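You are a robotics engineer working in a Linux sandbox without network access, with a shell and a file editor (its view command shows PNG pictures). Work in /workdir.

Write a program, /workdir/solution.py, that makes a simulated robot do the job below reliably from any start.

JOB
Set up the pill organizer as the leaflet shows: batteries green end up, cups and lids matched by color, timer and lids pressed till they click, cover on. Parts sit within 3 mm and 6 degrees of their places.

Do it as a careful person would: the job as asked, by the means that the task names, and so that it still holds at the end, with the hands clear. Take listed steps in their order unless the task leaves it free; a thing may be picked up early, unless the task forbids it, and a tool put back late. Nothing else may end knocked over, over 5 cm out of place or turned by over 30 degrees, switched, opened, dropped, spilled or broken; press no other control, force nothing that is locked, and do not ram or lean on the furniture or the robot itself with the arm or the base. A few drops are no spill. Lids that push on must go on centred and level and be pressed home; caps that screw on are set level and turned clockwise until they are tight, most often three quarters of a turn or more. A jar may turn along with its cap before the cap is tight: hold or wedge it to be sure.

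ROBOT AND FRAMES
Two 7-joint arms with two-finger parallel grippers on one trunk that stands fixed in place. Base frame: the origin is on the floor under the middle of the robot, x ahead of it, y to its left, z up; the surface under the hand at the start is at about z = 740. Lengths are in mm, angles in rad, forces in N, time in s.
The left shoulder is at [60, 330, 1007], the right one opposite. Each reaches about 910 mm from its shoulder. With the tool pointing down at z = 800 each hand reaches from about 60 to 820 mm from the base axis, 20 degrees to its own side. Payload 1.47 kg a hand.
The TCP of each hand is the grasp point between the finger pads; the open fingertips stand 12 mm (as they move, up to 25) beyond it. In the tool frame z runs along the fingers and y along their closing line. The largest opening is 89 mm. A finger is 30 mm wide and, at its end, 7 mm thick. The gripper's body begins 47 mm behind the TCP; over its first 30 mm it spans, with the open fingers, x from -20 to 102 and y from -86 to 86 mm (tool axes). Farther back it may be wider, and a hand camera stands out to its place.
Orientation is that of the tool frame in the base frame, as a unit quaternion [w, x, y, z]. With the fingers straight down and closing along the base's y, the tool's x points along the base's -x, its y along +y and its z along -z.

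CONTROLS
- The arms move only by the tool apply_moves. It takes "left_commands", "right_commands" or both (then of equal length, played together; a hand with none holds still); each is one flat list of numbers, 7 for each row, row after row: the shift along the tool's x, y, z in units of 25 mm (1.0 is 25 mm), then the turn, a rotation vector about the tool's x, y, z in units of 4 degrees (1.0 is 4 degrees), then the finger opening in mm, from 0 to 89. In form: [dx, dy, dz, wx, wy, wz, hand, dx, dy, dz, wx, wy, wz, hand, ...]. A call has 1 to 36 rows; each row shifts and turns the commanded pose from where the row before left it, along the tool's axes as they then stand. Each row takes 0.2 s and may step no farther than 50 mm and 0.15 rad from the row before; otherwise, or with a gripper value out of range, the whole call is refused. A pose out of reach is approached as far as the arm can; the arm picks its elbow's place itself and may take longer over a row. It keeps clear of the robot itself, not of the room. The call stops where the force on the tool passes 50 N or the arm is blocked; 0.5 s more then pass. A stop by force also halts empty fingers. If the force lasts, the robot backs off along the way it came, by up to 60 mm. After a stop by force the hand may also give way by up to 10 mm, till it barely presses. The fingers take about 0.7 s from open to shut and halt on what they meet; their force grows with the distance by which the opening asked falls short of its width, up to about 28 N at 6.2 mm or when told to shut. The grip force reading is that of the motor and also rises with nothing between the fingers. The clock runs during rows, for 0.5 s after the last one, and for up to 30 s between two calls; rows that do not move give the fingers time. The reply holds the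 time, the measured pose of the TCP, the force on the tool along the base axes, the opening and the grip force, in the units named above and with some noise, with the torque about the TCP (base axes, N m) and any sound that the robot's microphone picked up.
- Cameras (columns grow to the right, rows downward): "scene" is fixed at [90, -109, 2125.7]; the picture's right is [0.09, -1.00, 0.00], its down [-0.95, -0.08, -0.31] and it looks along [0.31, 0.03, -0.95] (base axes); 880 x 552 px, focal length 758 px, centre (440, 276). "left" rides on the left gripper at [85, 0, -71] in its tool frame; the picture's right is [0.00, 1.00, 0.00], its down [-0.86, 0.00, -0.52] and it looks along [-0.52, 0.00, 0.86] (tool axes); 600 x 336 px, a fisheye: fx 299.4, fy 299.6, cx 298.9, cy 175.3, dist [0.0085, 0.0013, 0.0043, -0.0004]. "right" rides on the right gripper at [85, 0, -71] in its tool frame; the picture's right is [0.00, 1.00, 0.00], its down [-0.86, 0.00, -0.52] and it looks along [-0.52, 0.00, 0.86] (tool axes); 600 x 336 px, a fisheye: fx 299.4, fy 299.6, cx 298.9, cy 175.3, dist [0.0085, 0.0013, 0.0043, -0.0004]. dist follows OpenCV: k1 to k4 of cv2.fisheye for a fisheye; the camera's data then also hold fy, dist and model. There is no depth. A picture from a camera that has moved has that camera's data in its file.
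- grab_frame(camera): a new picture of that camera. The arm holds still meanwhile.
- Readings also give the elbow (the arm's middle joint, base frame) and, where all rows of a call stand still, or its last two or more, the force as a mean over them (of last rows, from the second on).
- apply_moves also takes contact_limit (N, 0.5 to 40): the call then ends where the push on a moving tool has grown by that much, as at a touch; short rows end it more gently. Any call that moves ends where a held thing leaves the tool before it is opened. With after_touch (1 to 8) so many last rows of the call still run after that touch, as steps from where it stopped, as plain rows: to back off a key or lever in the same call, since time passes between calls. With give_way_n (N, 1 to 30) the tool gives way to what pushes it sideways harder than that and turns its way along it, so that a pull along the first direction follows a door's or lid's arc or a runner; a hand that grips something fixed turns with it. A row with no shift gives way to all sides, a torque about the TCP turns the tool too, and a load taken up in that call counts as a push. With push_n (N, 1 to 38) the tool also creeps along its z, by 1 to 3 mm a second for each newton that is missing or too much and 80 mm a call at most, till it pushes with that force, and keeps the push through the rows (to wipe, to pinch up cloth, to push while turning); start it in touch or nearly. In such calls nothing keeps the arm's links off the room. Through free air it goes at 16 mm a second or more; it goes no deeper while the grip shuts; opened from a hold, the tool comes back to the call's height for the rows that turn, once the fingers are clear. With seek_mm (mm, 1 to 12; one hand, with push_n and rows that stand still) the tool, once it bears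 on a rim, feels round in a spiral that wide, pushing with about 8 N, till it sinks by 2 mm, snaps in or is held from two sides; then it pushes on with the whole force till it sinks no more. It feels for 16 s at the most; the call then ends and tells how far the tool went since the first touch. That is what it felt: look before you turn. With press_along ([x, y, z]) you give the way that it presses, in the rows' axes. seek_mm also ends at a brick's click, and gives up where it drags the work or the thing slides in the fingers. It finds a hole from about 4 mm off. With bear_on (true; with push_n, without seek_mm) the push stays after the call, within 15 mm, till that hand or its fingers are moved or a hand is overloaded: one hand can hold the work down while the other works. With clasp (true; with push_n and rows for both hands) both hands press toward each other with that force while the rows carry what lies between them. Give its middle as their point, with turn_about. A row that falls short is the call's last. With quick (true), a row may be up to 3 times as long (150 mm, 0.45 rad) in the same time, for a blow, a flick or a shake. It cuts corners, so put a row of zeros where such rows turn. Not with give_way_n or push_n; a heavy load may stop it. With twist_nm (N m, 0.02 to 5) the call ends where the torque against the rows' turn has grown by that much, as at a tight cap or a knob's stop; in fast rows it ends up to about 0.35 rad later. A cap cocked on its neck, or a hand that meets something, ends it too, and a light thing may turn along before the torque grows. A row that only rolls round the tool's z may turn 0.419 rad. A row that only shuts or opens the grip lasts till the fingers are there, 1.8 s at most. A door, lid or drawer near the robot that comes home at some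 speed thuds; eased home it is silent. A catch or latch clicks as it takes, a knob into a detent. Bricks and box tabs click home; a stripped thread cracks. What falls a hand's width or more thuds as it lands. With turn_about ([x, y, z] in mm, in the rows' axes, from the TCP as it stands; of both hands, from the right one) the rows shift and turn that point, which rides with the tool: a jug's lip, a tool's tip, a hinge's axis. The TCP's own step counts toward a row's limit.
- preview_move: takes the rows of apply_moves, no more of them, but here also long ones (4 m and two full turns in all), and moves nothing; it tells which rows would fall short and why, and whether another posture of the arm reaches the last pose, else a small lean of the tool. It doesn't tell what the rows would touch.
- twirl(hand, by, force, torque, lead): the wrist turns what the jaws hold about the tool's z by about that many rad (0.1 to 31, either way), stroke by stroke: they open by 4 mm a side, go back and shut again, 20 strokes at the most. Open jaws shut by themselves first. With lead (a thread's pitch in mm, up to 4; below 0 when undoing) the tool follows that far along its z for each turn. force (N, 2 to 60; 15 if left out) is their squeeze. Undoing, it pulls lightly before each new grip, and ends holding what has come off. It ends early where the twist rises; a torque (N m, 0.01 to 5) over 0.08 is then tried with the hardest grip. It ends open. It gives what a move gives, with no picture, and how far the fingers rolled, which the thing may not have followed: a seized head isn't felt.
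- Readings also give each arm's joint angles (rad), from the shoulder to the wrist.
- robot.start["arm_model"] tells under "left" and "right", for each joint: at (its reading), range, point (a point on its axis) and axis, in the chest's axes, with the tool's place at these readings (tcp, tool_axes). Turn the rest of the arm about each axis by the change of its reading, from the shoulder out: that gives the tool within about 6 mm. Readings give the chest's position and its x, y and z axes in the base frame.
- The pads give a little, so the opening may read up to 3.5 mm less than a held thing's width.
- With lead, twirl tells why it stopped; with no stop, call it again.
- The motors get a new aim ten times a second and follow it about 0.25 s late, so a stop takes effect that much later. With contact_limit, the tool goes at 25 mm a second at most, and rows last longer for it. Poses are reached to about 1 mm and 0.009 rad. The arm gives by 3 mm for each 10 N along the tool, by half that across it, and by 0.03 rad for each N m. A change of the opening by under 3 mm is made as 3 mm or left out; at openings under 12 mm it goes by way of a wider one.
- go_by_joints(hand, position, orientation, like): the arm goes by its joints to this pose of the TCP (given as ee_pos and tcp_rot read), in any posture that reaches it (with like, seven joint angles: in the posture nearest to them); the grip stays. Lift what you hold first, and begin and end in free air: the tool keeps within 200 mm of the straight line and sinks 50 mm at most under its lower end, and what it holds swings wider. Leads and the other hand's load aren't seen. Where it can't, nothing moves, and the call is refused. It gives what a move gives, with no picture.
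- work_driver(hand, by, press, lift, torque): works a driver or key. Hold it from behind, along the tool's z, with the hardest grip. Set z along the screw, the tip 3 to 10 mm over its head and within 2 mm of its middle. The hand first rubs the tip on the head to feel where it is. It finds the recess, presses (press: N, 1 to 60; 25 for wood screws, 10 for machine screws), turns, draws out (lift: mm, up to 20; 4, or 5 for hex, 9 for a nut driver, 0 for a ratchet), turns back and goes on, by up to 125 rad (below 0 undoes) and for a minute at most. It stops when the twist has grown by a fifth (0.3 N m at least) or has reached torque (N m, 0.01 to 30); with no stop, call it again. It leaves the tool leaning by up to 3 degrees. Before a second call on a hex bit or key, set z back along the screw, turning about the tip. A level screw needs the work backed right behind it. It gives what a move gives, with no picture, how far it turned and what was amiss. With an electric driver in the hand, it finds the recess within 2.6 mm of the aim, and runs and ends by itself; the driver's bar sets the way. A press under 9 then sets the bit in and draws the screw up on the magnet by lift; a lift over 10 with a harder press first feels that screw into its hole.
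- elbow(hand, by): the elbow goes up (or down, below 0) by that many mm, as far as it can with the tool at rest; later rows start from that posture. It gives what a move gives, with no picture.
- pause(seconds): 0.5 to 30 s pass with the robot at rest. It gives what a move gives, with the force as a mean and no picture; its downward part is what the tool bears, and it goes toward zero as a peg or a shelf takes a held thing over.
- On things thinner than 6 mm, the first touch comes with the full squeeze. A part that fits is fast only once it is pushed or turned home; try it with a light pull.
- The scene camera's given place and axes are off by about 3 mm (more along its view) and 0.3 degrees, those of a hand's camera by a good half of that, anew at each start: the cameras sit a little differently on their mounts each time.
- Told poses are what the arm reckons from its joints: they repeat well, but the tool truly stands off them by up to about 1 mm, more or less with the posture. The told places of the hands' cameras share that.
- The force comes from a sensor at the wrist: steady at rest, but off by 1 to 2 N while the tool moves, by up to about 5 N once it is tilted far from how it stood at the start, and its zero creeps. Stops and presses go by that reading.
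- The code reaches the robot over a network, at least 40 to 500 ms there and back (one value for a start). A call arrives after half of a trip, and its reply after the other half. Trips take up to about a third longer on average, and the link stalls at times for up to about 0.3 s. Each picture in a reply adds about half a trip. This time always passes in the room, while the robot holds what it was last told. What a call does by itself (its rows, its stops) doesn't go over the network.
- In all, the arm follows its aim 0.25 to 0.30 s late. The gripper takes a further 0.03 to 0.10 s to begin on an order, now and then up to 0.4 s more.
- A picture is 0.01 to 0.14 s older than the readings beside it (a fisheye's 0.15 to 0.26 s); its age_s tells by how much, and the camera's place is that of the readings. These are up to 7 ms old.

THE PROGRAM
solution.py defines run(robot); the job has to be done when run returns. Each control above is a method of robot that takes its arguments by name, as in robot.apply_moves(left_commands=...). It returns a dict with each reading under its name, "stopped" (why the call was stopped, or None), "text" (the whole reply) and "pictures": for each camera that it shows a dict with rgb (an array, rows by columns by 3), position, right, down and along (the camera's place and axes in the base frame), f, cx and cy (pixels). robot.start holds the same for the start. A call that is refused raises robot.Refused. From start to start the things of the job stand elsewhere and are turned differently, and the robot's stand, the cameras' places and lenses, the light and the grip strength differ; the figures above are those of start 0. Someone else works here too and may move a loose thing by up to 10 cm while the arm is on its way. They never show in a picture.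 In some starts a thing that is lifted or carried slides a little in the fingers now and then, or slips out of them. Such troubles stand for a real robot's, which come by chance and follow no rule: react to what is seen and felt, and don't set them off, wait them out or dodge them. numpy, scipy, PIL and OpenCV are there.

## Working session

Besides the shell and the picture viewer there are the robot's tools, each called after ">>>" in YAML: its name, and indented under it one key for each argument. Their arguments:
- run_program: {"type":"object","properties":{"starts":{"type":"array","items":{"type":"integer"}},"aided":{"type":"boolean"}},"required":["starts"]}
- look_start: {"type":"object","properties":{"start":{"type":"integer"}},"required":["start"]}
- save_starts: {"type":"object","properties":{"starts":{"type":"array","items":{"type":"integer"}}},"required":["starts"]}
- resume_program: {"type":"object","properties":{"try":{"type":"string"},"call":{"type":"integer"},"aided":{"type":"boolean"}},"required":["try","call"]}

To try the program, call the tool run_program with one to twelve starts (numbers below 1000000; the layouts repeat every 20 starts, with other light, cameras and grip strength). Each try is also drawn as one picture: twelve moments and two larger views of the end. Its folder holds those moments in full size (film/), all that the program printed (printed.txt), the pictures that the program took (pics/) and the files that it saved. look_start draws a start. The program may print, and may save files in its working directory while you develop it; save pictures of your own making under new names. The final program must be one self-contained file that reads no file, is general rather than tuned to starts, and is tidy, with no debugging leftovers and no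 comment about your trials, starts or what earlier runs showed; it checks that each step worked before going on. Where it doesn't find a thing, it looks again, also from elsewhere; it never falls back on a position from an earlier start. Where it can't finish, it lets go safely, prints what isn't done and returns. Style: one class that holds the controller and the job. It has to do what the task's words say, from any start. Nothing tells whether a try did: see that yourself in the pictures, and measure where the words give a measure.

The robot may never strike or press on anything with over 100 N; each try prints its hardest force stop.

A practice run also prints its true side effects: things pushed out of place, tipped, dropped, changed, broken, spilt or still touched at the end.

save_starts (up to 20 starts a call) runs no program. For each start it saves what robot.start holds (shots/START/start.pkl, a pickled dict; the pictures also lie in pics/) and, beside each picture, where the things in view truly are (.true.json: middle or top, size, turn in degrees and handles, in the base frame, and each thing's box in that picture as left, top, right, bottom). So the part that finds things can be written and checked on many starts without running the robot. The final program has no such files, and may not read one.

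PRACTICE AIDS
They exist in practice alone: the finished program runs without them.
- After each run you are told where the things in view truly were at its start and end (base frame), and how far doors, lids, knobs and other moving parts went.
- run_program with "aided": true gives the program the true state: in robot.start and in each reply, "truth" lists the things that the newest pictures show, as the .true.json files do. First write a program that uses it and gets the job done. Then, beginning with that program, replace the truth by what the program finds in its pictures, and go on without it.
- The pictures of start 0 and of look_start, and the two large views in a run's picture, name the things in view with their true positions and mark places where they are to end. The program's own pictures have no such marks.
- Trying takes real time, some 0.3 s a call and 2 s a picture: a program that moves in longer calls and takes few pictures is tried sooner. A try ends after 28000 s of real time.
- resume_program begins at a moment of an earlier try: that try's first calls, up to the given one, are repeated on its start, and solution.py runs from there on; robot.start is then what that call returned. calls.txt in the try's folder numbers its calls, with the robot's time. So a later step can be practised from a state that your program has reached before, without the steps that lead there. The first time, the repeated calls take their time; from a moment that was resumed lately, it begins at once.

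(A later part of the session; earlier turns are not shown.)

>>> run_program:
  starts: [0,2,4,5,7,8,10,11,14,15,16,17]

```text
start 0: the program ran to its end; ended at 22 s after 16 calls; force stops 0; side effects: none; picture: runs/007_start0/film.png
truly, at the start (base frame, mm): pill organizer base middle [537.0, -19.0, 762.0], turned -88.0 degrees; day cup middle [326.0, 151.0, 755.0], turned -83.0 degrees; day cup middle [442.0, 287.0, 755.0], turned -129.0 degrees; day cup middle [440.0, 212.0, 755.0], turned 120.0 degrees; day cup middle [523.0, 279.0, 755.0], turned -108.0 degrees; day cup middle [363.0, 82.0, 755.0], turned -96.0 degrees; day cup middle [500.0, 135.0, 755.0], turned -110.0 degrees; day cup middle [578.0, 140.0, 755.0], turned -95.0 degrees; timer battery middle [558.0, 215.0, 765.0], turned 41.0 degrees; timer battery middle [654.0, 126.0, 765.0], turned 29.0 degrees; dust cover middle [669.0, -332.0, 784.0], turned -100.0 degrees; day lid middle [491.0, -414.0, 747.0], turned 38.0 degrees; day lid middle [599.0, -171.0, 747.0], turned -83.0 degrees; day lid middle [461.0, -255.0, 747.0], turned -134.0 degrees; day lid middle [405.0, -419.0, 747.0], turned -38.0 degrees; day lid middle [484.0, -177.0, 747.0], turned -59.0 degrees
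truly, at the end (base frame, mm): pill organizer base middle [537.0, -19.0, 762.0], turned -88.0 degrees; day cup middle [326.0, 151.0, 755.0], turned -83.0 degrees; day cup middle [442.0, 287.0, 755.0], turned -129.0 degrees; day cup middle [440.0, 212.0, 755.0], turned 120.0 degrees; day cup middle [523.0, 279.0, 755.0], turned -108.0 degrees; day cup middle [363.0, 82.0, 755.0], turned -96.0 degrees; day cup middle [500.0, 135.0, 755.0], turned -110.0 degrees; day cup middle [578.0, 140.0, 755.0], turned -95.0 degrees; timer battery middle [558.0, 215.0, 765.0], turned 41.0 degrees; timer battery middle [654.0, 126.0, 765.0], turned 29.0 degrees; dust cover middle [669.0, -332.0, 784.0], turned -100.0 degrees; day lid middle [491.0, -414.0, 747.0], turned 38.0 degrees; day lid middle [599.0, -171.0, 747.0], turned -83.0 degrees; day lid middle [461.0, -255.0, 747.0], turned -134.0 degrees; day lid middle [405.0, -419.0, 747.0], turned -38.0 degrees; day lid middle [484.0, -177.0, 747.0], turned -59.0 degrees
left go [ 420  230 1000] err [ 0.1  0.5 -0.5] rot [-0.11 -0.34  0.11] w 2.8 gf 0.1 F [0.0, 0.0, -0.1] stop None t 1.0 real 1.4 [] j [1.405, -0.646, -0.918, 2.269, -0.518, 1.33, -2.409]
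joints [420.2, 229.7, 1000.3] [-0.002, 1.0, 0.0, 0.002] [0.267, -0.346, 0.007, 2.292, -0.002, 1.192, 0.272] 4.9 3.9664058685302734 []
right go [ 420 -330 1000] err [-0.5 -0.1 -0.1] rot [ 0.11 -0.11  0.11] w 4.0 gf 0.0 F [-0.3, -0.1, 0.8] stop None t 6.7 real 1.6 [] j [0.435, -0.429, -0.375, 2.332, -0.161, 1.213, -2.997]
joints [420.0, -329.9, 999.9] [0.002, 1.0, 0.0, 0.0] [-0.012, -0.393, 0.012, 2.332, 0.002, 1.203, 0.0] 10.9 3.8478362560272217 []
left go [ 420  230 1000] err [0.3 0.2 0.2] rot [-0.46  0.34 -0.11] w 2.8 gf 0.0 F [-0.1, -0.1, 0.1] stop None t 12.1 real 1.1 [] j [0.267, -0.342, 0.0, 2.288, 0.009, 1.197, 0.262]
pic left s_left0 real 2.4
right go [ 420 -330 1000] err [ 0.  -0.2 -0.2] rot [0.34 0.   0.  ] w 4.0 gf 0.1 F [-0.1, -0.2, 0.7] stop None t 13.6 real 1.1 [] j [-0.01, -0.391, 0.007, 2.332, 0.009, 1.203, -0.009]
pic right s_right0 real 1.5
left go [ 520  120 1000] err [ 0.2 -0.3 -0.7] rot [ 0.35 -0.27  0.45] w 2.8 gf 0.1 F [0.1, 0.1, 0.3] stop None t 15.6 real 1.7 [] j [0.22, -0.185, 0.262, 2.318, -0.377, 0.567, 0.77]
pic left s_left1 real 1.5
right go [ 520 -420 1000] err [0.4 0.  0.3] rot [-0.05 -0.02 -0.25] w 4.0 gf 0.1 F [0.0, 0.9, 0.8] stop None t 17.6 real 1.8 [] j [-0.023, -0.34, -0.19, 2.487, 0.094, 0.48, -0.288]
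pic right s_right1 real 2.0
left go [ 620  230 1000] err [ 0.   0.3 -0.2] rot [-0.32  0.12 -0.12] w 2.8 gf 0.1 F [0.2, 0.0, 0.3] stop None t 19.6 real 1.8 [] j [0.075, -0.037, 0.087, 2.285, -0.443, 0.225, 0.564]
pic left s_left2 real 1.7
right go [ 620 -280 1000] err [-0.3  0.8 -0.1] rot [0.1  0.23 0.4 ] w 4.0 gf 0.0 F [0.2, 0.8, 1.2] stop None t 21.8 real 2.3 [] j [-0.054, -0.063, 0.134, 2.33, -0.206, 0.185, 0.265]
pic right s_right2 real 1.7

start 2: the program ran to its end; ended at 25 s after 16 calls; force stops 0; side effects: none; picture: runs/007_start2/film.png
truly, at the start (base frame, mm): pill organizer base middle [569.0, -80.0, 762.0], turned -92.0 degrees; day cup middle [384.0, 261.0, 755.0], turned -31.0 degrees; day cup middle [521.0, 276.0, 755.0], turned 79.0 degrees; day cup middle [401.0, 74.0, 755.0], turned -137.0 degrees; day cup middle [495.0, 155.0, 755.0], turned -97.0 degrees; day cup middle [478.0, 74.0, 755.0], turned -80.0 degrees; day cup middle [596.0, 77.0, 755.0], turned -84.0 degrees; day cup middle [750.0, 21.0, 755.0], turned -83.0 degrees; timer battery middle [413.0, 147.0, 765.0], turned 115.0 degrees; timer battery middle [715.0, -98.0, 765.0], turned -160.0 degrees; dust cover middle [645.0, -381.0, 784.0], turned -97.0 degrees; day lid middle [500.0, -531.0, 747.0], turned 26.0 degrees; day lid middle [737.0, -174.0, 747.0], turned -93.0 degrees; day lid middle [474.0, -238.0, 747.0], turned 83.0 degrees; day lid middle [403.0, -445.0, 747.0], turned -23.0 degrees; day lid middle [654.0, -236.0, 747.0], turned -92.0 degrees
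truly, at the end (base frame, mm): pill organizer base middle [569.0, -80.0, 762.0], turned -92.0 degrees; day cup middle [384.0, 261.0, 755.0], turned -31.0 degrees; day cup middle [521.0, 276.0, 755.0], turned 79.0 degrees; day cup middle [401.0, 74.0, 755.0], turned -137.0 degrees; day cup middle [495.0, 155.0, 755.0], turned -97.0 degrees; day cup middle [478.0, 74.0, 755.0], turned -80.0 degrees; day cup middle [596.0, 77.0, 755.0], turned -84.0 degrees; day cup middle [750.0, 21.0, 755.0], turned -83.0 degrees; timer battery middle [413.0, 147.0, 765.0], turned 115.0 degrees; timer battery middle [715.0, -98.0, 765.0], turned -160.0 degrees; dust cover middle [645.0, -381.0, 784.0], turned -97.0 degrees; day lid middle [500.0, -531.0, 747.0], turned 26.0 degrees; day lid middle [737.0, -174.0, 747.0], turned -93.0 degrees; day lid middle [474.0, -238.0, 747.0], turned 83.0 degrees; day lid middle [403.0, -445.0, 747.0], turned -23.0 degrees; day lid middle [654.0, -236.0, 747.0], turned -92.0 degrees
left go [ 420  230 1000] err [ 0.1 -0.9 -0.4] rot [ 0.11  0.11 -0.11] w 2.9 gf 0.0 F [0.2, 0.0, -0.2] stop None t 1.1 real 1.1 [] j [0.637, -0.361, -0.319, 2.286, -0.12, 1.204, -2.761]
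joints [420.1, 229.9, 999.9] [-0.001, 1.0, 0.0, -0.001] [0.239, -0.342, 0.028, 2.288, 0.009, 1.197, 0.264] 5.7 4.634187698364258 []
right go [ 420 -330 1000] err [-1.  -0.3 -0.2] rot [ 0.11 -0.11  0.23] w 3.5 gf 0.1 F [-0.2, 0.1, -0.1] stop None t 7.3 real 2.5 [] j [1.194, -0.763, -0.925, 2.295, -0.593, 1.4, -2.604]
joints [420.1, -329.7, 999.8] [0.0, 1.0, 0.001, 0.0] [0.01, -0.391, -0.009, 2.332, -0.003, 1.203, 0.002] 11.2 3.715014934539795 []
left go [ 420  230 1000] err [ 0.1 -0.1  0. ] rot [ 0.11  0.11 -0.11] w 2.9 gf 0.1 F [0.0, 0.3, -0.1] stop None t 12.6 real 1.9 [] j [0.241, -0.342, 0.028, 2.288, 0.009, 1.197, 0.262]
pic left s_left0 real 2.2
right go [ 420 -330 1000] err [0.2 0.3 0. ] rot [ 0.    0.   -0.34] w 3.5 gf 0.2 F [0.0, 0.0, 0.1] stop None t 14.4 real 1.3 [] j [0.009, -0.393, -0.007, 2.332, -0.003, 1.203, 0.009]
pic right s_right0 real 2.1
left go [ 520  120 1000] err [0.1 0.9 0.7] rot [-0.17 -0.27  0.19] w 2.9 gf 0.1 F [0.2, 0.1, 0.4] stop None t 16.8 real 1.9 [] j [0.192, -0.195, 0.284, 2.327, -0.351, 0.555, 0.747]
pic left s_left1 real 2.2
right go [ 520 -420 1000] err [-0.4 -0.2  0.2] rot [ 0.05 -0.13  0.25] w 3.5 gf 0.1 F [-0.1, 0.4, 0.7] stop None t 19.2 real 2.1 [] j [0.003, -0.346, -0.22, 2.491, 0.089, 0.478, -0.295]
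pic right s_right1 real 1.7
left go [ 620  230 1000] err [0.  0.4 0.5] rot [-0.04  0.01  0.11] w 2.9 gf 0.1 F [0.3, -0.1, 0.4] stop None t 21.6 real 2.3 [] j [0.038, -0.038, 0.124, 2.281, -0.466, 0.23, 0.585]
pic left s_left2 real 2.0
right go [ 620 -280 1000] err [ 0.2  0.2 -0.4] rot [-0.25  0.12  0.03] w 3.5 gf 0.0 F [-0.2, 0.5, 0.6] stop None t 24.1 real 2.6 [] j [-0.037, -0.059, 0.113, 2.325, -0.25, 0.188, 0.305]
pic right s_right2 real 2.0

start 4: the program ran to its end; ended at 26 s after 16 calls; force stops 0; side effects: none; picture: runs/007_start4/film.png
truly, at the start (base frame, mm): pill organizer base middle [597.0, -65.0, 762.0], turned -90.0 degrees; day cup middle [481.0, 232.0, 755.0], turned -5.0 degrees; day cup middle [691.0, 283.0, 755.0], turned 149.0 degrees; day cup middle [372.0, -7.0, 755.0], turned -1.0 degrees; day cup middle [636.0, 196.0, 755.0], turned -84.0 degrees; day cup middle [518.0, 114.0, 755.0], turned -120.0 degrees; day cup middle [579.0, 80.0, 755.0], turned -91.0 degrees; day cup middle [746.0, 13.0, 755.0], turned -113.0 degrees; timer battery middle [766.0, 113.0, 765.0], turned 167.0 degrees; timer battery middle [525.0, 173.0, 765.0], turned 9.0 degrees; dust cover middle [646.0, -392.0, 784.0], turned -70.0 degrees; day lid middle [431.0, -568.0, 747.0], turned 24.0 degrees; day lid middle [660.0, -209.0, 747.0], turned -89.0 degrees; day lid middle [392.0, -200.0, 747.0], turned -86.0 degrees; day lid middle [319.0, -416.0, 747.0], turned 141.0 degrees; day lid middle [591.0, -232.0, 747.0], turned -93.0 degrees
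truly, at the end (base frame, mm): pill organizer base middle [597.0, -65.0, 762.0], turned -90.0 degrees; day cup middle [481.0, 232.0, 755.0], turned -5.0 degrees; day cup middle [691.0, 283.0, 755.0], turned 149.0 degrees; day cup middle [372.0, -7.0, 755.0], turned -1.0 degrees; day cup middle [636.0, 196.0, 755.0], turned -84.0 degrees; day cup middle [518.0, 114.0, 755.0], turned -120.0 degrees; day cup middle [579.0, 80.0, 755.0], turned -91.0 degrees; day cup middle [746.0, 13.0, 755.0], turned -113.0 degrees; timer battery middle [766.0, 113.0, 765.0], turned 167.0 degrees; timer battery middle [525.0, 173.0, 765.0], turned 9.0 degrees; dust cover middle [646.0, -392.0, 784.0], turned -70.0 degrees; day lid middle [431.0, -568.0, 747.0], turned 24.0 degrees; day lid middle [660.0, -209.0, 747.0], turned -89.0 degrees; day lid middle [392.0, -200.0, 747.0], turned -86.0 degrees; day lid middle [319.0, -416.0, 747.0], turned 141.0 degrees; day lid middle [591.0, -232.0, 747.0], turned -93.0 degrees
left go [ 420  230 1000] err [-0.3 -0.2  0.1] rot [-0.11  0.    0.  ] w 2.1 gf 0.0 F [0.2, 0.1, 0.2] stop None t 1.4 real 1.0 [] j [0.621, -0.363, -0.309, 2.29, -0.115, 1.201, -2.768]
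joints [419.7, 229.9, 1000.1] [0.001, 1.0, -0.001, 0.0] [0.225, -0.346, 0.04, 2.293, 0.017, 1.194, 0.255] 5.8 4.260580539703369 []
right go [ 420 -330 1000] err [-0.7  0.5 -0.2] rot [ 0.11 -0.23 -0.11] w 3.7 gf 0.3 F [0.1, 0.0, 0.3] stop None t 7.3 real 2.0 [] j [1.0, -0.623, -0.813, 2.314, -0.452, 1.309, -2.726]
joints [419.6, -330.6, 1000.0] [0.0, 1.0, 0.0, 0.0] [0.021, -0.393, -0.019, 2.334, -0.009, 1.203, 0.007] 11.7 5.980458498001099 []
left go [ 420  230 1000] err [0.  0.1 0.2] rot [0.34 0.   0.34] w 2.1 gf 0.0 F [0.3, 0.1, -0.1] stop None t 13.2 real 1.8 [] j [0.223, -0.342, 0.045, 2.288, 0.01, 1.197, 0.267]
pic left s_left0 real 2.0
right go [ 420 -330 1000] err [ 0.4  0.9 -0.3] rot [0.   0.   0.11] w 3.7 gf 0.1 F [-0.2, 0.0, 0.4] stop None t 15.1 real 1.3 [] j [0.023, -0.391, -0.017, 2.33, -0.007, 1.203, 0.009]
pic right s_right0 real 1.9
left go [ 520  120 1000] err [ 0.   0.4 -0.6] rot [-0.27  0.2  -0.31] w 2.1 gf 0.0 F [-0.2, 0.4, 1.1] stop None t 17.7 real 2.1 [] j [0.185, -0.192, 0.29, 2.323, -0.332, 0.559, 0.723]
pic left s_left1 real 2.6
right go [ 520 -420 1000] err [-0.3 -0.7  0.2] rot [ 0.2  0.2 -0.3] w 3.7 gf 0.1 F [0.3, -0.3, 0.2] stop None t 20.4 real 2.9 [] j [0.007, -0.344, -0.222, 2.484, 0.073, 0.487, -0.272]
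pic right s_right1 real 1.9
left go [ 620  230 1000] err [-0.4  0.5  0.7] rot [0.03 0.01 0.25] w 2.1 gf 0.1 F [-0.2, 0.4, 1.4] stop None t 22.9 real 2.5 [] j [0.03, -0.04, 0.134, 2.283, -0.464, 0.232, 0.585]
pic left s_left2 real 3.1
right go [ 620 -280 1000] err [-0.3  0.6 -0.1] rot [-0.04 -0.24  0.11] w 3.7 gf 0.0 F [0.0, -0.2, -0.2] stop None t 25.7 real 2.4 [] j [-0.038, -0.063, 0.115, 2.334, -0.251, 0.176, 0.309]
pic right s_right2 real 1.5

start 5: the program ran to its end; ended at 28 s after 16 calls; force stops 0; side effects: none; picture: runs/007_start5/film.png
truly, at the start (base frame, mm): pill organizer base middle [588.0, -158.0, 762.0], turned -96.0 degrees; day cup middle [272.0, -2.0, 755.0], turned 111.0 degrees; day cup middle [486.0, 175.0, 755.0], turned 101.0 degrees; day cup middle [461.0, 36.0, 755.0], turned 104.0 degrees; day cup middle [536.0, 103.0, 755.0], turned -107.0 degrees; day cup middle [366.0, -79.0, 755.0], turned 146.0 degrees; day cup middle [525.0, 3.0, 755.0], turned -178.0 degrees; day cup middle [663.0, 26.0, 755.0], turned -98.0 degrees; timer battery middle [788.0, 116.0, 765.0], turned 128.0 degrees; timer battery middle [678.0, 150.0, 765.0], turned -14.0 degrees; dust cover middle [611.0, -475.0, 784.0], turned -88.0 degrees; day lid middle [320.0, -614.0, 747.0], turned 138.0 degrees; day lid middle [653.0, -328.0, 747.0], turned -71.0 degrees; day lid middle [362.0, -414.0, 747.0], turned 25.0 degrees; day lid middle [432.0, -516.0, 747.0], turned -61.0 degrees; day lid middle [464.0, -336.0, 747.0], turned -118.0 degrees
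truly, at the end (base frame, mm): pill organizer base middle [588.0, -158.0, 762.0], turned -96.0 degrees; day cup middle [272.0, -2.0, 755.0], turned 111.0 degrees; day cup middle [486.0, 175.0, 755.0], turned 101.0 degrees; day cup middle [461.0, 36.0, 755.0], turned 104.0 degrees; day cup middle [536.0, 103.0, 755.0], turned -107.0 degrees; day cup middle [366.0, -79.0, 755.0], turned 146.0 degrees; day cup middle [525.0, 3.0, 755.0], turned -178.0 degrees; day cup middle [663.0, 26.0, 755.0], turned -98.0 degrees; timer battery middle [788.0, 116.0, 765.0], turned 128.0 degrees; timer battery middle [678.0, 150.0, 765.0], turned -14.0 degrees; dust cover middle [611.0, -475.0, 784.0], turned -88.0 degrees; day lid middle [320.0, -614.0, 747.0], turned 138.0 degrees; day lid middle [653.0, -328.0, 747.0], turned -71.0 degrees; day lid middle [362.0, -414.0, 747.0], turned 25.0 degrees; day lid middle [432.0, -516.0, 747.0], turned -61.0 degrees; day lid middle [464.0, -336.0, 747.0], turned -118.0 degrees
left go [ 420  230 1000] err [-0.9 -0.2 -0.6] rot [-0.23 -0.46  0.  ] w 3.8 gf 0.0 F [-0.3, 0.0, 0.1] stop None t 1.7 real 1.7 [] j [0.37, -0.353, -0.087, 2.3, -0.031, 1.185, -2.843]
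joints [419.9, 230.1, 999.8] [0.0, 1.0, -0.001, 0.0] [0.222, -0.344, 0.044, 2.292, 0.017, 1.196, 0.253] 6.2 3.97579026222229 []
right go [ 420 -330 1000] err [-0.2  0.3 -0.1] rot [-0.   -0.11 -0.11] w 3.1 gf 0.0 F [-0.1, 0.0, 0.2] stop None t 9.6 real 3.3 [] j [-1.0, -0.618, 0.813, 2.309, 0.452, 1.312, 2.735]
joints [420.5, -330.7, 999.8] [0.001, 1.0, 0.0, 0.001] [0.002, -0.393, -0.003, 2.332, -0.002, 1.201, 0.0] 13.6 3.7285642623901367 []
left go [ 420  230 1000] err [ 0.  -0.1 -0.2] rot [0.   0.   0.34] w 3.8 gf 0.0 F [-0.1, 0.2, 0.2] stop None t 15.0 real 1.6 [] j [0.22, -0.344, 0.045, 2.292, 0.017, 1.194, 0.262]
pic left s_left0 real 2.0
right go [ 420 -330 1000] err [-0.2  1.3  0. ] rot [-0.11 -0.11 -0.11] w 3.1 gf 0.1 F [0.0, -0.1, 0.2] stop None t 17.6 real 1.7 [] j [0.003, -0.394, 0.002, 2.334, 0.0, 1.201, 0.005]
pic right s_right0 real 2.1
left go [ 520  120 1000] err [0.1 0.  0.4] rot [-0.05  0.2  -0.25] w 3.5 gf 0.0 F [0.4, 0.0, -0.1] stop None t 19.9 real 1.9 [] j [0.182, -0.192, 0.297, 2.32, -0.335, 0.562, 0.726]
pic left s_left1 real 2.2
right go [ 520 -420 1000] err [ 0.2  0.1 -0.5] rot [0.16 0.34 0.28] w 3.1 gf 0.2 F [-0.2, 0.0, 0.1] stop None t 22.4 real 1.9 [] j [-0.005, -0.339, -0.209, 2.482, 0.096, 0.489, -0.298]
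pic right s_right1 real 2.0
left go [ 620  230 1000] err [-0.3  0.8  0.4] rot [ 0.07 -0.13  0.15] w 3.8 gf 0.1 F [0.6, 0.1, -0.6] stop None t 24.8 real 2.3 [] j [0.021, -0.04, 0.14, 2.285, -0.473, 0.229, 0.592]
pic left s_left2 real 1.8
right go [ 620 -280 1000] err [-0.1  0.6  0.2] rot [ 0.18 -0.24  0.19] w 3.1 gf 0.1 F [-0.5, -0.2, 0.2] stop None t 27.4 real 2.3 [] j [-0.044, -0.063, 0.12, 2.332, -0.234, 0.176, 0.293]
pic right s_right2 real 1.8

start 7: the program ran to its end; ended at 25 s after 16 calls; force stops 0; side effects: none; picture: runs/007_start7/film.png
truly, at the start (base frame, mm): pill organizer base middle [555.0, -6.0, 762.0], turned -92.0 degrees; day cup middle [422.0, 326.0, 755.0], turned -29.0 degrees; day cup middle [522.0, 322.0, 755.0], turned -63.0 degrees; day cup middle [472.0, 191.0, 755.0], turned -84.0 degrees; day cup middle [472.0, 256.0, 755.0], turned -100.0 degrees; day cup middle [378.0, 52.0, 755.0], turned -44.0 degrees; day cup middle [530.0, 185.0, 755.0], turned -100.0 degrees; day cup middle [603.0, 149.0, 755.0], turned -101.0 degrees; timer battery middle [659.0, 148.0, 765.0], turned 130.0 degrees; timer battery middle [707.0, 165.0, 765.0], turned 122.0 degrees; dust cover middle [730.0, -355.0, 784.0], turned -19.0 degrees; day lid middle [513.0, -491.0, 747.0], turned -59.0 degrees; day lid middle [602.0, -172.0, 747.0], turned -110.0 degrees; day lid middle [408.0, -230.0, 747.0], turned -69.0 degrees; day lid middle [455.0, -415.0, 747.0], turned -74.0 degrees; day lid middle [503.0, -227.0, 747.0], turned -160.0 degrees
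truly, at the end (base frame, mm): pill organizer base middle [555.0, -6.0, 762.0], turned -92.0 degrees; day cup middle [422.0, 326.0, 755.0], turned -29.0 degrees; day cup middle [522.0, 322.0, 755.0], turned -63.0 degrees; day cup middle [472.0, 191.0, 755.0], turned -84.0 degrees; day cup middle [472.0, 256.0, 755.0], turned -100.0 degrees; day cup middle [378.0, 52.0, 755.0], turned -44.0 degrees; day cup middle [530.0, 185.0, 755.0], turned -100.0 degrees; day cup middle [603.0, 149.0, 755.0], turned -101.0 degrees; timer battery middle [659.0, 148.0, 765.0], turned 130.0 degrees; timer battery middle [707.0, 165.0, 765.0], turned 122.0 degrees; dust cover middle [730.0, -355.0, 784.0], turned -19.0 degrees; day lid middle [513.0, -491.0, 747.0], turned -59.0 degrees; day lid middle [602.0, -172.0, 747.0], turned -110.0 degrees; day lid middle [408.0, -230.0, 747.0], turned -69.0 degrees; day lid middle [455.0, -415.0, 747.0], turned -74.0 degrees; day lid middle [503.0, -227.0, 747.0], turned -160.0 degrees
left go [ 420  230 1000] err [-0.1  0.1 -0.4] rot [0. 0. 0.] w 2.9 gf 0.0 F [0.0, -0.2, 0.4] stop None t 1.3 real 1.6 [] j [0.623, -0.363, -0.311, 2.292, -0.117, 1.201, -2.768]
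joints [419.7, 229.9, 999.7] [0.0, 1.0, -0.001, -0.001] [0.232, -0.344, 0.035, 2.292, 0.012, 1.196, 0.258] 5.7 4.6914026737213135 []
right go [ 420 -330 1000] err [-0.1  0.1  0.2] rot [ 0.   -0.11  0.34] w 3.5 gf 0.1 F [-0.5, 0.3, 0.1] stop None t 7.7 real 2.8 [] j [0.522, -0.442, -0.449, 2.327, -0.197, 1.222, -2.967]
joints [420.0, -329.8, 1000.2] [0.002, 1.0, 0.001, 0.001] [-0.023, -0.394, 0.023, 2.332, 0.005, 1.201, -0.007] 11.9 3.833468198776245 []
left go [ 420  230 1000] err [-0.2 -0.3 -0.3] rot [0.   0.11 0.34] w 2.9 gf 0.0 F [0.0, -0.2, 0.2] stop None t 13.3 real 1.7 [] j [0.23, -0.344, 0.035, 2.292, 0.012, 1.196, 0.265]
pic left s_left0 real 2.1
right go [ 420 -330 1000] err [0.1 0.2 0.2] rot [ 0.23  0.23 -0.34] w 3.5 gf 0.0 F [-0.2, 0.2, 0.2] stop None t 15.1 real 1.7 [] j [-0.023, -0.389, 0.019, 2.327, 0.01, 1.208, -0.005]
pic right s_right0 real 2.1
left go [ 520  120 1000] err [0.3 0.  1.3] rot [ 0.11 -0.13  0.03] w 2.9 gf 0.0 F [0.2, -0.8, -0.1] stop None t 17.5 real 2.1 [] j [0.187, -0.192, 0.293, 2.318, -0.349, 0.565, 0.74]
pic left s_left1 real 2.4
right go [ 520 -420 1000] err [ 0.2  0.1 -0.4] rot [-0.03 -0.13  0.11] w 3.5 gf 0.1 F [-0.4, 0.1, -0.2] stop None t 19.9 real 2.3 [] j [-0.03, -0.342, -0.187, 2.491, 0.106, 0.476, -0.304]
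pic right s_right1 real 2.1
left go [ 620  230 1000] err [ 0.2  0.6 -0.9] rot [ 0.04  0.01 -0.11] w 2.9 gf 0.1 F [0.1, -0.9, 0.4] stop None t 22.2 real 2.1 [] j [0.035, -0.035, 0.126, 2.283, -0.459, 0.225, 0.572]
pic left s_left2 real 1.9
right go [ 620 -280 1000] err [-0.1  0.1  0.1] rot [ 0.   -0.13  0.  ] w 3.5 gf 0.0 F [-0.4, 0.3, 0.0] stop None t 24.8 real 2.1 [] j [-0.075, -0.063, 0.152, 2.332, -0.239, 0.18, 0.298]
pic right s_right2 real 3.2

start 8: the program ran to its end; ended at 21 s after 16 calls; force stops 0; side effects: none; picture: runs/007_start8/film.png
truly, at the start (base frame, mm): pill organizer base middle [647.0, 35.0, 762.0], turned -90.0 degrees; day cup middle [704.0, 191.0, 755.0], turned -17.0 degrees; day cup middle [687.0, 400.0, 755.0], turned 14.0 degrees; day cup middle [436.0, 225.0, 755.0], turned -105.0 degrees; day cup middle [579.0, 315.0, 755.0], turned -78.0 degrees; day cup middle [481.0, 135.0, 755.0], turned -56.0 degrees; day cup middle [552.0, 215.0, 755.0], turned -89.0 degrees; day cup middle [805.0, 235.0, 755.0], turned -16.0 degrees; timer battery middle [500.0, 196.0, 765.0], turned 173.0 degrees; timer battery middle [488.0, 324.0, 765.0], turned 173.0 degrees; dust cover middle [808.0, -357.0, 784.0], turned -130.0 degrees; day lid middle [624.0, -341.0, 747.0], turned 100.0 degrees; day lid middle [753.0, -129.0, 747.0], turned -102.0 degrees; day lid middle [549.0, -172.0, 747.0], turned 78.0 degrees; day lid middle [452.0, -270.0, 747.0], turned -79.0 degrees; day lid middle [691.0, -171.0, 747.0], turned -7.0 degrees
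truly, at the end (base frame, mm): pill organizer base middle [647.0, 35.0, 762.0], turned -90.0 degrees; day cup middle [704.0, 191.0, 755.0], turned -17.0 degrees; day cup middle [687.0, 400.0, 755.0], turned 14.0 degrees; day cup middle [436.0, 225.0, 755.0], turned -105.0 degrees; day cup middle [579.0, 315.0, 755.0], turned -78.0 degrees; day cup middle [481.0, 135.0, 755.0], turned -56.0 degrees; day cup middle [552.0, 215.0, 755.0], turned -89.0 degrees; day cup middle [805.0, 235.0, 755.0], turned -16.0 degrees; timer battery middle [500.0, 196.0, 765.0], turned 173.0 degrees; timer battery middle [488.0, 324.0, 765.0], turned 173.0 degrees; dust cover middle [808.0, -357.0, 784.0], turned -130.0 degrees; day lid middle [624.0, -341.0, 747.0], turned 100.0 degrees; day lid middle [753.0, -129.0, 747.0], turned -102.0 degrees; day lid middle [549.0, -172.0, 747.0], turned 78.0 degrees; day lid middle [452.0, -270.0, 747.0], turned -79.0 degrees; day lid middle [691.0, -171.0, 747.0], turned -7.0 degrees
left go [ 420  230 1000] err [ 0.2 -0.2 -0.2] rot [ 0.23  0.23 -0.  ] w 3.6 gf 0.1 F [0.0, 0.2, -0.1] stop None t 1.2 real 1.4 [] j [1.56, -0.756, -0.997, 2.241, -0.621, 1.421, -2.314]
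joints [420.1, 229.9, 1000.2] [0.002, 1.0, 0.001, 0.001] [0.265, -0.347, 0.003, 2.293, 0.005, 1.192, 0.269] 4.9 4.253629684448242 []
right go [ 420 -330 1000] err [-0.7 -0.2 -0.1] rot [ 0.11 -0.23  0.11] w 3.6 gf 0.0 F [-0.4, 0.0, -0.1] stop None t 6.5 real 1.7 [] j [1.134, -0.717, -0.897, 2.302, -0.548, 1.367, -2.646]
joints [419.7, -329.6, 1000.1] [0.0, 1.0, 0.001, -0.001] [0.005, -0.391, -0.003, 2.33, -0.002, 1.204, 0.0] 10.2 5.316777229309082 []
left go [ 420  230 1000] err [ 0.2  0.  -0.1] rot [0.46 0.11 0.  ] w 3.6 gf 0.0 F [0.2, 0.0, 0.1] stop None t 11.4 real 1.0 [] j [0.265, -0.34, 0.009, 2.286, -0.003, 1.199, 0.276]
pic left s_left0 real 1.7
right go [ 420 -330 1000] err [ 0.  -0.1 -0.9] rot [0.   0.11 0.11] w 3.6 gf 0.1 F [-0.1, 0.0, -0.2] stop None t 12.7 real 1.2 [] j [0.005, -0.391, -0.005, 2.332, -0.002, 1.203, -0.002]
pic right s_right0 real 1.3
left go [ 520  120 1000] err [ 0.1 -0.2  1.3] rot [-0.41 -0.02 -0.23] w 3.6 gf 0.0 F [-0.1, 0.0, -0.1] stop None t 14.7 real 1.8 [] j [0.229, -0.192, 0.25, 2.321, -0.347, 0.56, 0.737]
pic left s_left1 real 1.4
right go [ 520 -420 1000] err [-0.3 -0.3  0.7] rot [-0.1  -0.13 -0.5 ] w 3.6 gf 0.1 F [0.6, 0.0, -0.1] stop None t 16.6 real 2.0 [] j [-0.01, -0.346, -0.202, 2.491, 0.08, 0.478, -0.276]
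pic right s_right1 real 2.9
left go [ 620  230 1000] err [-0.7  0.6 -0.2] rot [0.39 0.12 0.26] w 3.6 gf 0.1 F [0.1, 0.1, 0.1] stop None t 18.5 real 2.1 [] j [0.068, -0.038, 0.094, 2.279, -0.485, 0.237, 0.602]
pic left s_left2 real 1.3
right go [ 620 -280 1000] err [-0.3  0.5  0.4] rot [0.36 0.12 0.01] w 3.6 gf 0.0 F [0.8, -0.3, -0.1] stop None t 20.8 real 2.2 [] j [-0.04, -0.063, 0.119, 2.33, -0.218, 0.183, 0.283]
pic right s_right2 real 2.2

start 10: the program ran to its end; ended at 23 s after 16 calls; force stops 0; side effects: none; picture: runs/007_start10/film.png
truly, at the start (base frame, mm): pill organizer base middle [597.0, -165.0, 762.0], turned -90.0 degrees; day cup middle [336.0, 77.0, 755.0], turned -137.0 degrees; day cup middle [515.0, 108.0, 755.0], turned 145.0 degrees; day cup middle [419.0, 46.0, 755.0], turned 158.0 degrees; day cup middle [590.0, 90.0, 755.0], turned 12.0 degrees; day cup middle [399.0, -142.0, 755.0], turned -111.0 degrees; day cup middle [510.0, -1.0, 755.0], turned -69.0 degrees; day cup middle [672.0, 15.0, 755.0], turned -81.0 degrees; timer battery middle [748.0, -39.0, 765.0], turned -50.0 degrees; timer battery middle [725.0, 35.0, 765.0], turned -170.0 degrees; dust cover middle [711.0, -514.0, 784.0], turned -101.0 degrees; day lid middle [322.0, -578.0, 747.0], turned 139.0 degrees; day lid middle [747.0, -311.0, 747.0], turned -98.0 degrees; day lid middle [381.0, -327.0, 747.0], turned -62.0 degrees; day lid middle [397.0, -422.0, 747.0], turned 167.0 degrees; day lid middle [630.0, -343.0, 747.0], turned -105.0 degrees
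truly, at the end (base frame, mm): pill organizer base middle [597.0, -165.0, 762.0], turned -90.0 degrees; day cup middle [336.0, 77.0, 755.0], turned -137.0 degrees; day cup middle [515.0, 108.0, 755.0], turned 145.0 degrees; day cup middle [419.0, 46.0, 755.0], turned 158.0 degrees; day cup middle [590.0, 90.0, 755.0], turned 12.0 degrees; day cup middle [399.0, -142.0, 755.0], turned -111.0 degrees; day cup middle [510.0, -1.0, 755.0], turned -69.0 degrees; day cup middle [672.0, 15.0, 755.0], turned -81.0 degrees; timer battery middle [748.0, -39.0, 765.0], turned -50.0 degrees; timer battery middle [725.0, 35.0, 765.0], turned -170.0 degrees; dust cover middle [711.0, -514.0, 784.0], turned -101.0 degrees; day lid middle [322.0, -578.0, 747.0], turned 139.0 degrees; day lid middle [747.0, -311.0, 747.0], turned -98.0 degrees; day lid middle [381.0, -327.0, 747.0], turned -62.0 degrees; day lid middle [397.0, -422.0, 747.0], turned 167.0 degrees; day lid middle [630.0, -343.0, 747.0], turned -105.0 degrees
left go [ 420  230 1000] err [-0.3  0.6 -0.2] rot [ 0.23 -0.11 -0.  ] w 4.1 gf 0.0 F [-0.4, 0.2, 0.1] stop None t 1.4 real 1.5 [] j [0.37, -0.346, -0.086, 2.292, -0.035, 1.196, -2.84]
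joints [420.3, 229.7, 999.8] [0.0, 1.0, 0.001, -0.002] [0.251, -0.34, 0.016, 2.288, 0.007, 1.197, 0.267] 5.7 4.232017517089844 []
right go [ 420 -330 1000] err [-0.7  0.6  0.4] rot [-0.23  0.   -0.23] w 3.1 gf 0.0 F [0.1, 0.0, 0.5] stop None t 8.3 real 4.0 [] j [-0.941, -0.588, 0.777, 2.313, 0.412, 1.295, 2.77]
joints [420.2, -329.7, 1000.0] [0.001, 1.0, 0.0, -0.003] [-0.014, -0.387, 0.014, 2.327, 0.003, 1.208, -0.002] 12.2 3.9065213203430176 []
left go [ 420  230 1000] err [-0.5  0.6  0. ] rot [0.   0.23 0.  ] w 4.1 gf 0.0 F [-0.3, 0.1, 0.0] stop None t 13.4 real 1.6 [] j [0.251, -0.344, 0.016, 2.29, 0.007, 1.197, 0.264]
pic left s_left0 real 1.9
right go [ 420 -330 1000] err [0.  0.1 0. ] rot [ 0.34 -0.11 -0.11] w 3.1 gf 0.0 F [-0.1, -0.3, 0.7] stop None t 14.7 real 1.0 [] j [-0.014, -0.394, 0.01, 2.334, 0.009, 1.199, -0.007]
pic right s_right0 real 1.7
left go [ 520  120 1000] err [ 0.  -0.5  1.1] rot [-0.14 -0.6   0.08] w 4.1 gf 0.0 F [-0.8, -0.2, 0.4] stop None t 16.8 real 1.8 [] j [0.204, -0.195, 0.276, 2.327, -0.363, 0.553, 0.756]
pic left s_left1 real 1.8
right go [ 520 -420 1000] err [0.3 0.2 1.3] rot [-0.28 -0.38  0.16] w 3.1 gf 0.1 F [0.0, -0.2, -0.2] stop None t 18.7 real 2.1 [] j [-0.021, -0.346, -0.194, 2.491, 0.096, 0.473, -0.298]
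pic right s_right1 real 2.5
left go [ 620  230 1000] err [-0.3  0.  -0.5] rot [0.11 0.12 0.04] w 4.1 gf 0.1 F [-0.8, -0.3, 0.3] stop None t 20.6 real 1.5 [] j [0.054, -0.037, 0.11, 2.281, -0.473, 0.232, 0.588]
pic left s_left2 real 1.4
right go [ 620 -280 1000] err [-0.4  0.6 -0.4] rot [-0.11  0.12 -0.04] w 3.1 gf 0.0 F [-0.2, -0.4, 0.0] stop None t 22.7 real 2.4 [] j [-0.065, -0.063, 0.143, 2.33, -0.239, 0.185, 0.3]
pic right s_right2 real 1.5

start 11: the program ran to its end; ended at 25 s after 16 calls; force stops 0; side effects: none; picture: runs/007_start11/film.png
truly, at the start (base frame, mm): pill organizer base middle [588.0, 31.0, 762.0], turned -99.0 degrees; day cup middle [444.0, 318.0, 755.0], turned -167.0 degrees; day cup middle [543.0, 362.0, 755.0], turned -84.0 degrees; day cup middle [523.0, 288.0, 755.0], turned -79.0 degrees; day cup middle [520.0, 223.0, 755.0], turned -81.0 degrees; day cup middle [416.0, 247.0, 755.0], turned 97.0 degrees; day cup middle [580.0, 203.0, 755.0], turned -90.0 degrees; day cup middle [642.0, 204.0, 755.0], turned 139.0 degrees; timer battery middle [628.0, 394.0, 765.0], turned 137.0 degrees; timer battery middle [623.0, 300.0, 765.0], turned -78.0 degrees; dust cover middle [680.0, -327.0, 784.0], turned -7.0 degrees; day lid middle [503.0, -381.0, 747.0], turned -40.0 degrees; day lid middle [662.0, -139.0, 747.0], turned -84.0 degrees; day lid middle [493.0, -151.0, 747.0], turned -1.0 degrees; day lid middle [387.0, -280.0, 747.0], turned -107.0 degrees; day lid middle [573.0, -172.0, 747.0], turned -74.0 degrees
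truly, at the end (base frame, mm): pill organizer base middle [588.0, 31.0, 762.0], turned -99.0 degrees; day cup middle [444.0, 318.0, 755.0], turned -167.0 degrees; day cup middle [543.0, 362.0, 755.0], turned -84.0 degrees; day cup middle [523.0, 288.0, 755.0], turned -79.0 degrees; day cup middle [520.0, 223.0, 755.0], turned -81.0 degrees; day cup middle [416.0, 247.0, 755.0], turned 97.0 degrees; day cup middle [580.0, 203.0, 755.0], turned -90.0 degrees; day cup middle [642.0, 204.0, 755.0], turned 139.0 degrees; timer battery middle [628.0, 394.0, 765.0], turned 137.0 degrees; timer battery middle [623.0, 300.0, 765.0], turned -78.0 degrees; dust cover middle [680.0, -327.0, 784.0], turned -7.0 degrees; day lid middle [503.0, -381.0, 747.0], turned -40.0 degrees; day lid middle [662.0, -139.0, 747.0], turned -84.0 degrees; day lid middle [493.0, -151.0, 747.0], turned -1.0 degrees; day lid middle [387.0, -280.0, 747.0], turned -107.0 degrees; day lid middle [573.0, -172.0, 747.0], turned -74.0 degrees
left go [ 420  230 1000] err [-0.6 -1.1 -0.1] rot [ 0.    0.11 -0.  ] w 3.6 gf 0.1 F [-0.2, 0.2, -0.3] stop None t 1.6 real 1.5 [] j [-0.918, -0.682, 0.948, 2.258, 0.553, 1.361, 2.922]
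joints [420.0, 229.5, 999.9] [0.0, 1.0, -0.002, 0.001] [0.253, -0.344, 0.016, 2.292, 0.007, 1.192, 0.264] 5.6 4.374825954437256 []
right go [ 420 -330 1000] err [-0.4 -0.3 -0.3] rot [ 0.23 -0.11  0.23] w 3.1 gf 0.0 F [-0.1, -0.1, 0.1] stop None t 7.6 real 2.9 [] j [0.323, -0.414, -0.283, 2.334, -0.117, 1.208, -3.039]
joints [420.0, -329.9, 1000.4] [0.0, 1.0, 0.0, -0.002] [-0.005, -0.391, 0.005, 2.328, 0.002, 1.206, -0.002] 11.9 4.191492080688477 []
left go [ 420  230 1000] err [0.2 0.2 0.2] rot [-0.11 -0.11 -0.11] w 3.6 gf 0.1 F [0.1, 0.5, -0.4] stop None t 13.2 real 1.9 [] j [0.251, -0.346, 0.016, 2.292, 0.007, 1.192, 0.264]
pic left s_left0 real 1.9
right go [ 420 -330 1000] err [-0.1  0.1 -0.8] rot [0.   0.23 0.11] w 3.1 gf 0.1 F [-0.1, 0.1, 0.0] stop None t 15.0 real 1.2 [] j [-0.005, -0.389, 0.003, 2.33, 0.002, 1.203, -0.003]
pic right s_right0 real 2.2
left go [ 520  120 1000] err [ 0.1  0.1 -1.6] rot [0.16 0.34 0.28] w 3.6 gf 0.1 F [0.2, 0.3, 0.2] stop None t 17.3 real 2.3 [] j [0.213, -0.183, 0.269, 2.316, -0.36, 0.571, 0.752]
pic left s_left1 real 2.4
right go [ 520 -420 1000] err [-0.3 -1.1  1.1] rot [-0.08  0.09 -0.14] w 3.1 gf 0.1 F [0.0, -0.1, 0.2] stop None t 19.7 real 2.1 [] j [-0.017, -0.344, -0.199, 2.485, 0.089, 0.485, -0.29]
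pic right s_right1 real 2.2
left go [ 620  230 1000] err [-0.4  0.1  0. ] rot [0.28 0.01 0.23] w 3.6 gf 0.1 F [0.3, 0.0, -0.5] stop None t 22.1 real 2.1 [] j [0.056, -0.038, 0.106, 2.283, -0.482, 0.232, 0.597]
pic left s_left2 real 2.1
right go [ 620 -280 1000] err [ 0.5  0.8 -0.5] rot [-0.07 -0.24 -0.15] w 3.1 gf 0.1 F [0.5, -0.2, 0.2] stop None t 24.6 real 2.3 [] j [-0.068, -0.059, 0.143, 2.33, -0.262, 0.176, 0.323]
pic right s_right2 real 2.5

start 14: the program ran to its end; ended at 26 s after 16 calls; force stops 0; side effects: none; picture: runs/007_start14/film.png
truly, at the start (base frame, mm): pill organizer base middle [558.0, -3.0, 762.0], turned -96.0 degrees; day cup middle [353.0, 309.0, 755.0], turned 155.0 degrees; day cup middle [492.0, 323.0, 755.0], turned -78.0 degrees; day cup middle [335.0, 212.0, 755.0], turned 21.0 degrees; day cup middle [458.0, 257.0, 755.0], turned -33.0 degrees; day cup middle [275.0, 43.0, 755.0], turned 157.0 degrees; day cup middle [529.0, 164.0, 755.0], turned -87.0 degrees; day cup middle [596.0, 164.0, 755.0], turned -66.0 degrees; timer battery middle [553.0, 222.0, 765.0], turned -30.0 degrees; timer battery middle [670.0, 149.0, 765.0], turned 124.0 degrees; dust cover middle [606.0, -320.0, 784.0], turned -90.0 degrees; day lid middle [382.0, -493.0, 747.0], turned -109.0 degrees; day lid middle [652.0, -177.0, 747.0], turned -79.0 degrees; day lid middle [336.0, -139.0, 747.0], turned -67.0 degrees; day lid middle [292.0, -372.0, 747.0], turned 30.0 degrees; day lid middle [559.0, -167.0, 747.0], turned -88.0 degrees
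truly, at the end (base frame, mm): pill organizer base middle [558.0, -3.0, 762.0], turned -96.0 degrees; day cup middle [353.0, 309.0, 755.0], turned 155.0 degrees; day cup middle [492.0, 323.0, 755.0], turned -78.0 degrees; day cup middle [335.0, 212.0, 755.0], turned 21.0 degrees; day cup middle [458.0, 257.0, 755.0], turned -33.0 degrees; day cup middle [275.0, 43.0, 755.0], turned 157.0 degrees; day cup middle [529.0, 164.0, 755.0], turned -87.0 degrees; day cup middle [596.0, 164.0, 755.0], turned -66.0 degrees; timer battery middle [553.0, 222.0, 765.0], turned -30.0 degrees; timer battery middle [670.0, 149.0, 765.0], turned 124.0 degrees; dust cover middle [606.0, -320.0, 784.0], turned -90.0 degrees; day lid middle [652.0, -177.0, 747.0], turned -79.0 degrees; day lid middle [336.0, -139.0, 747.0], turned -67.0 degrees; day lid middle [292.0, -372.0, 747.0], turned 30.0 degrees; day lid middle [559.0, -167.0, 747.0], turned -88.0 degrees; day lid middle [468.0, -206.0, 747.0], turned -80.0 degrees
left go [ 420  230 1000] err [-0.3 -0.5 -0.1] rot [ 0.   -0.11  0.  ] w 3.2 gf 0.1 F [0.4, -0.1, 0.2] stop None t 1.8 real 1.3 [] j [0.634, -0.365, -0.318, 2.292, -0.119, 1.201, -2.758]
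joints [420.3, 230.5, 999.8] [-0.001, 1.0, -0.001, 0.0] [0.237, -0.344, 0.03, 2.29, 0.009, 1.194, 0.26] 6.2 3.7079858779907227 []
right go [ 420 -330 1000] err [-0.3  0.2 -0.4] rot [ 0.11 -0.23 -0.  ] w 3.6 gf 0.1 F [-0.1, 0.0, 0.2] stop None t 8.1 real 2.9 [] j [-1.808, 0.899, 2.164, 2.279, -0.709, 1.494, -2.494]
joints [420.3, -330.3, 1000.6] [0.0, 1.0, 0.0, -0.001] [-0.003, -0.389, 0.002, 2.327, 0.002, 1.206, -0.002] 12.0 4.742391109466553 []
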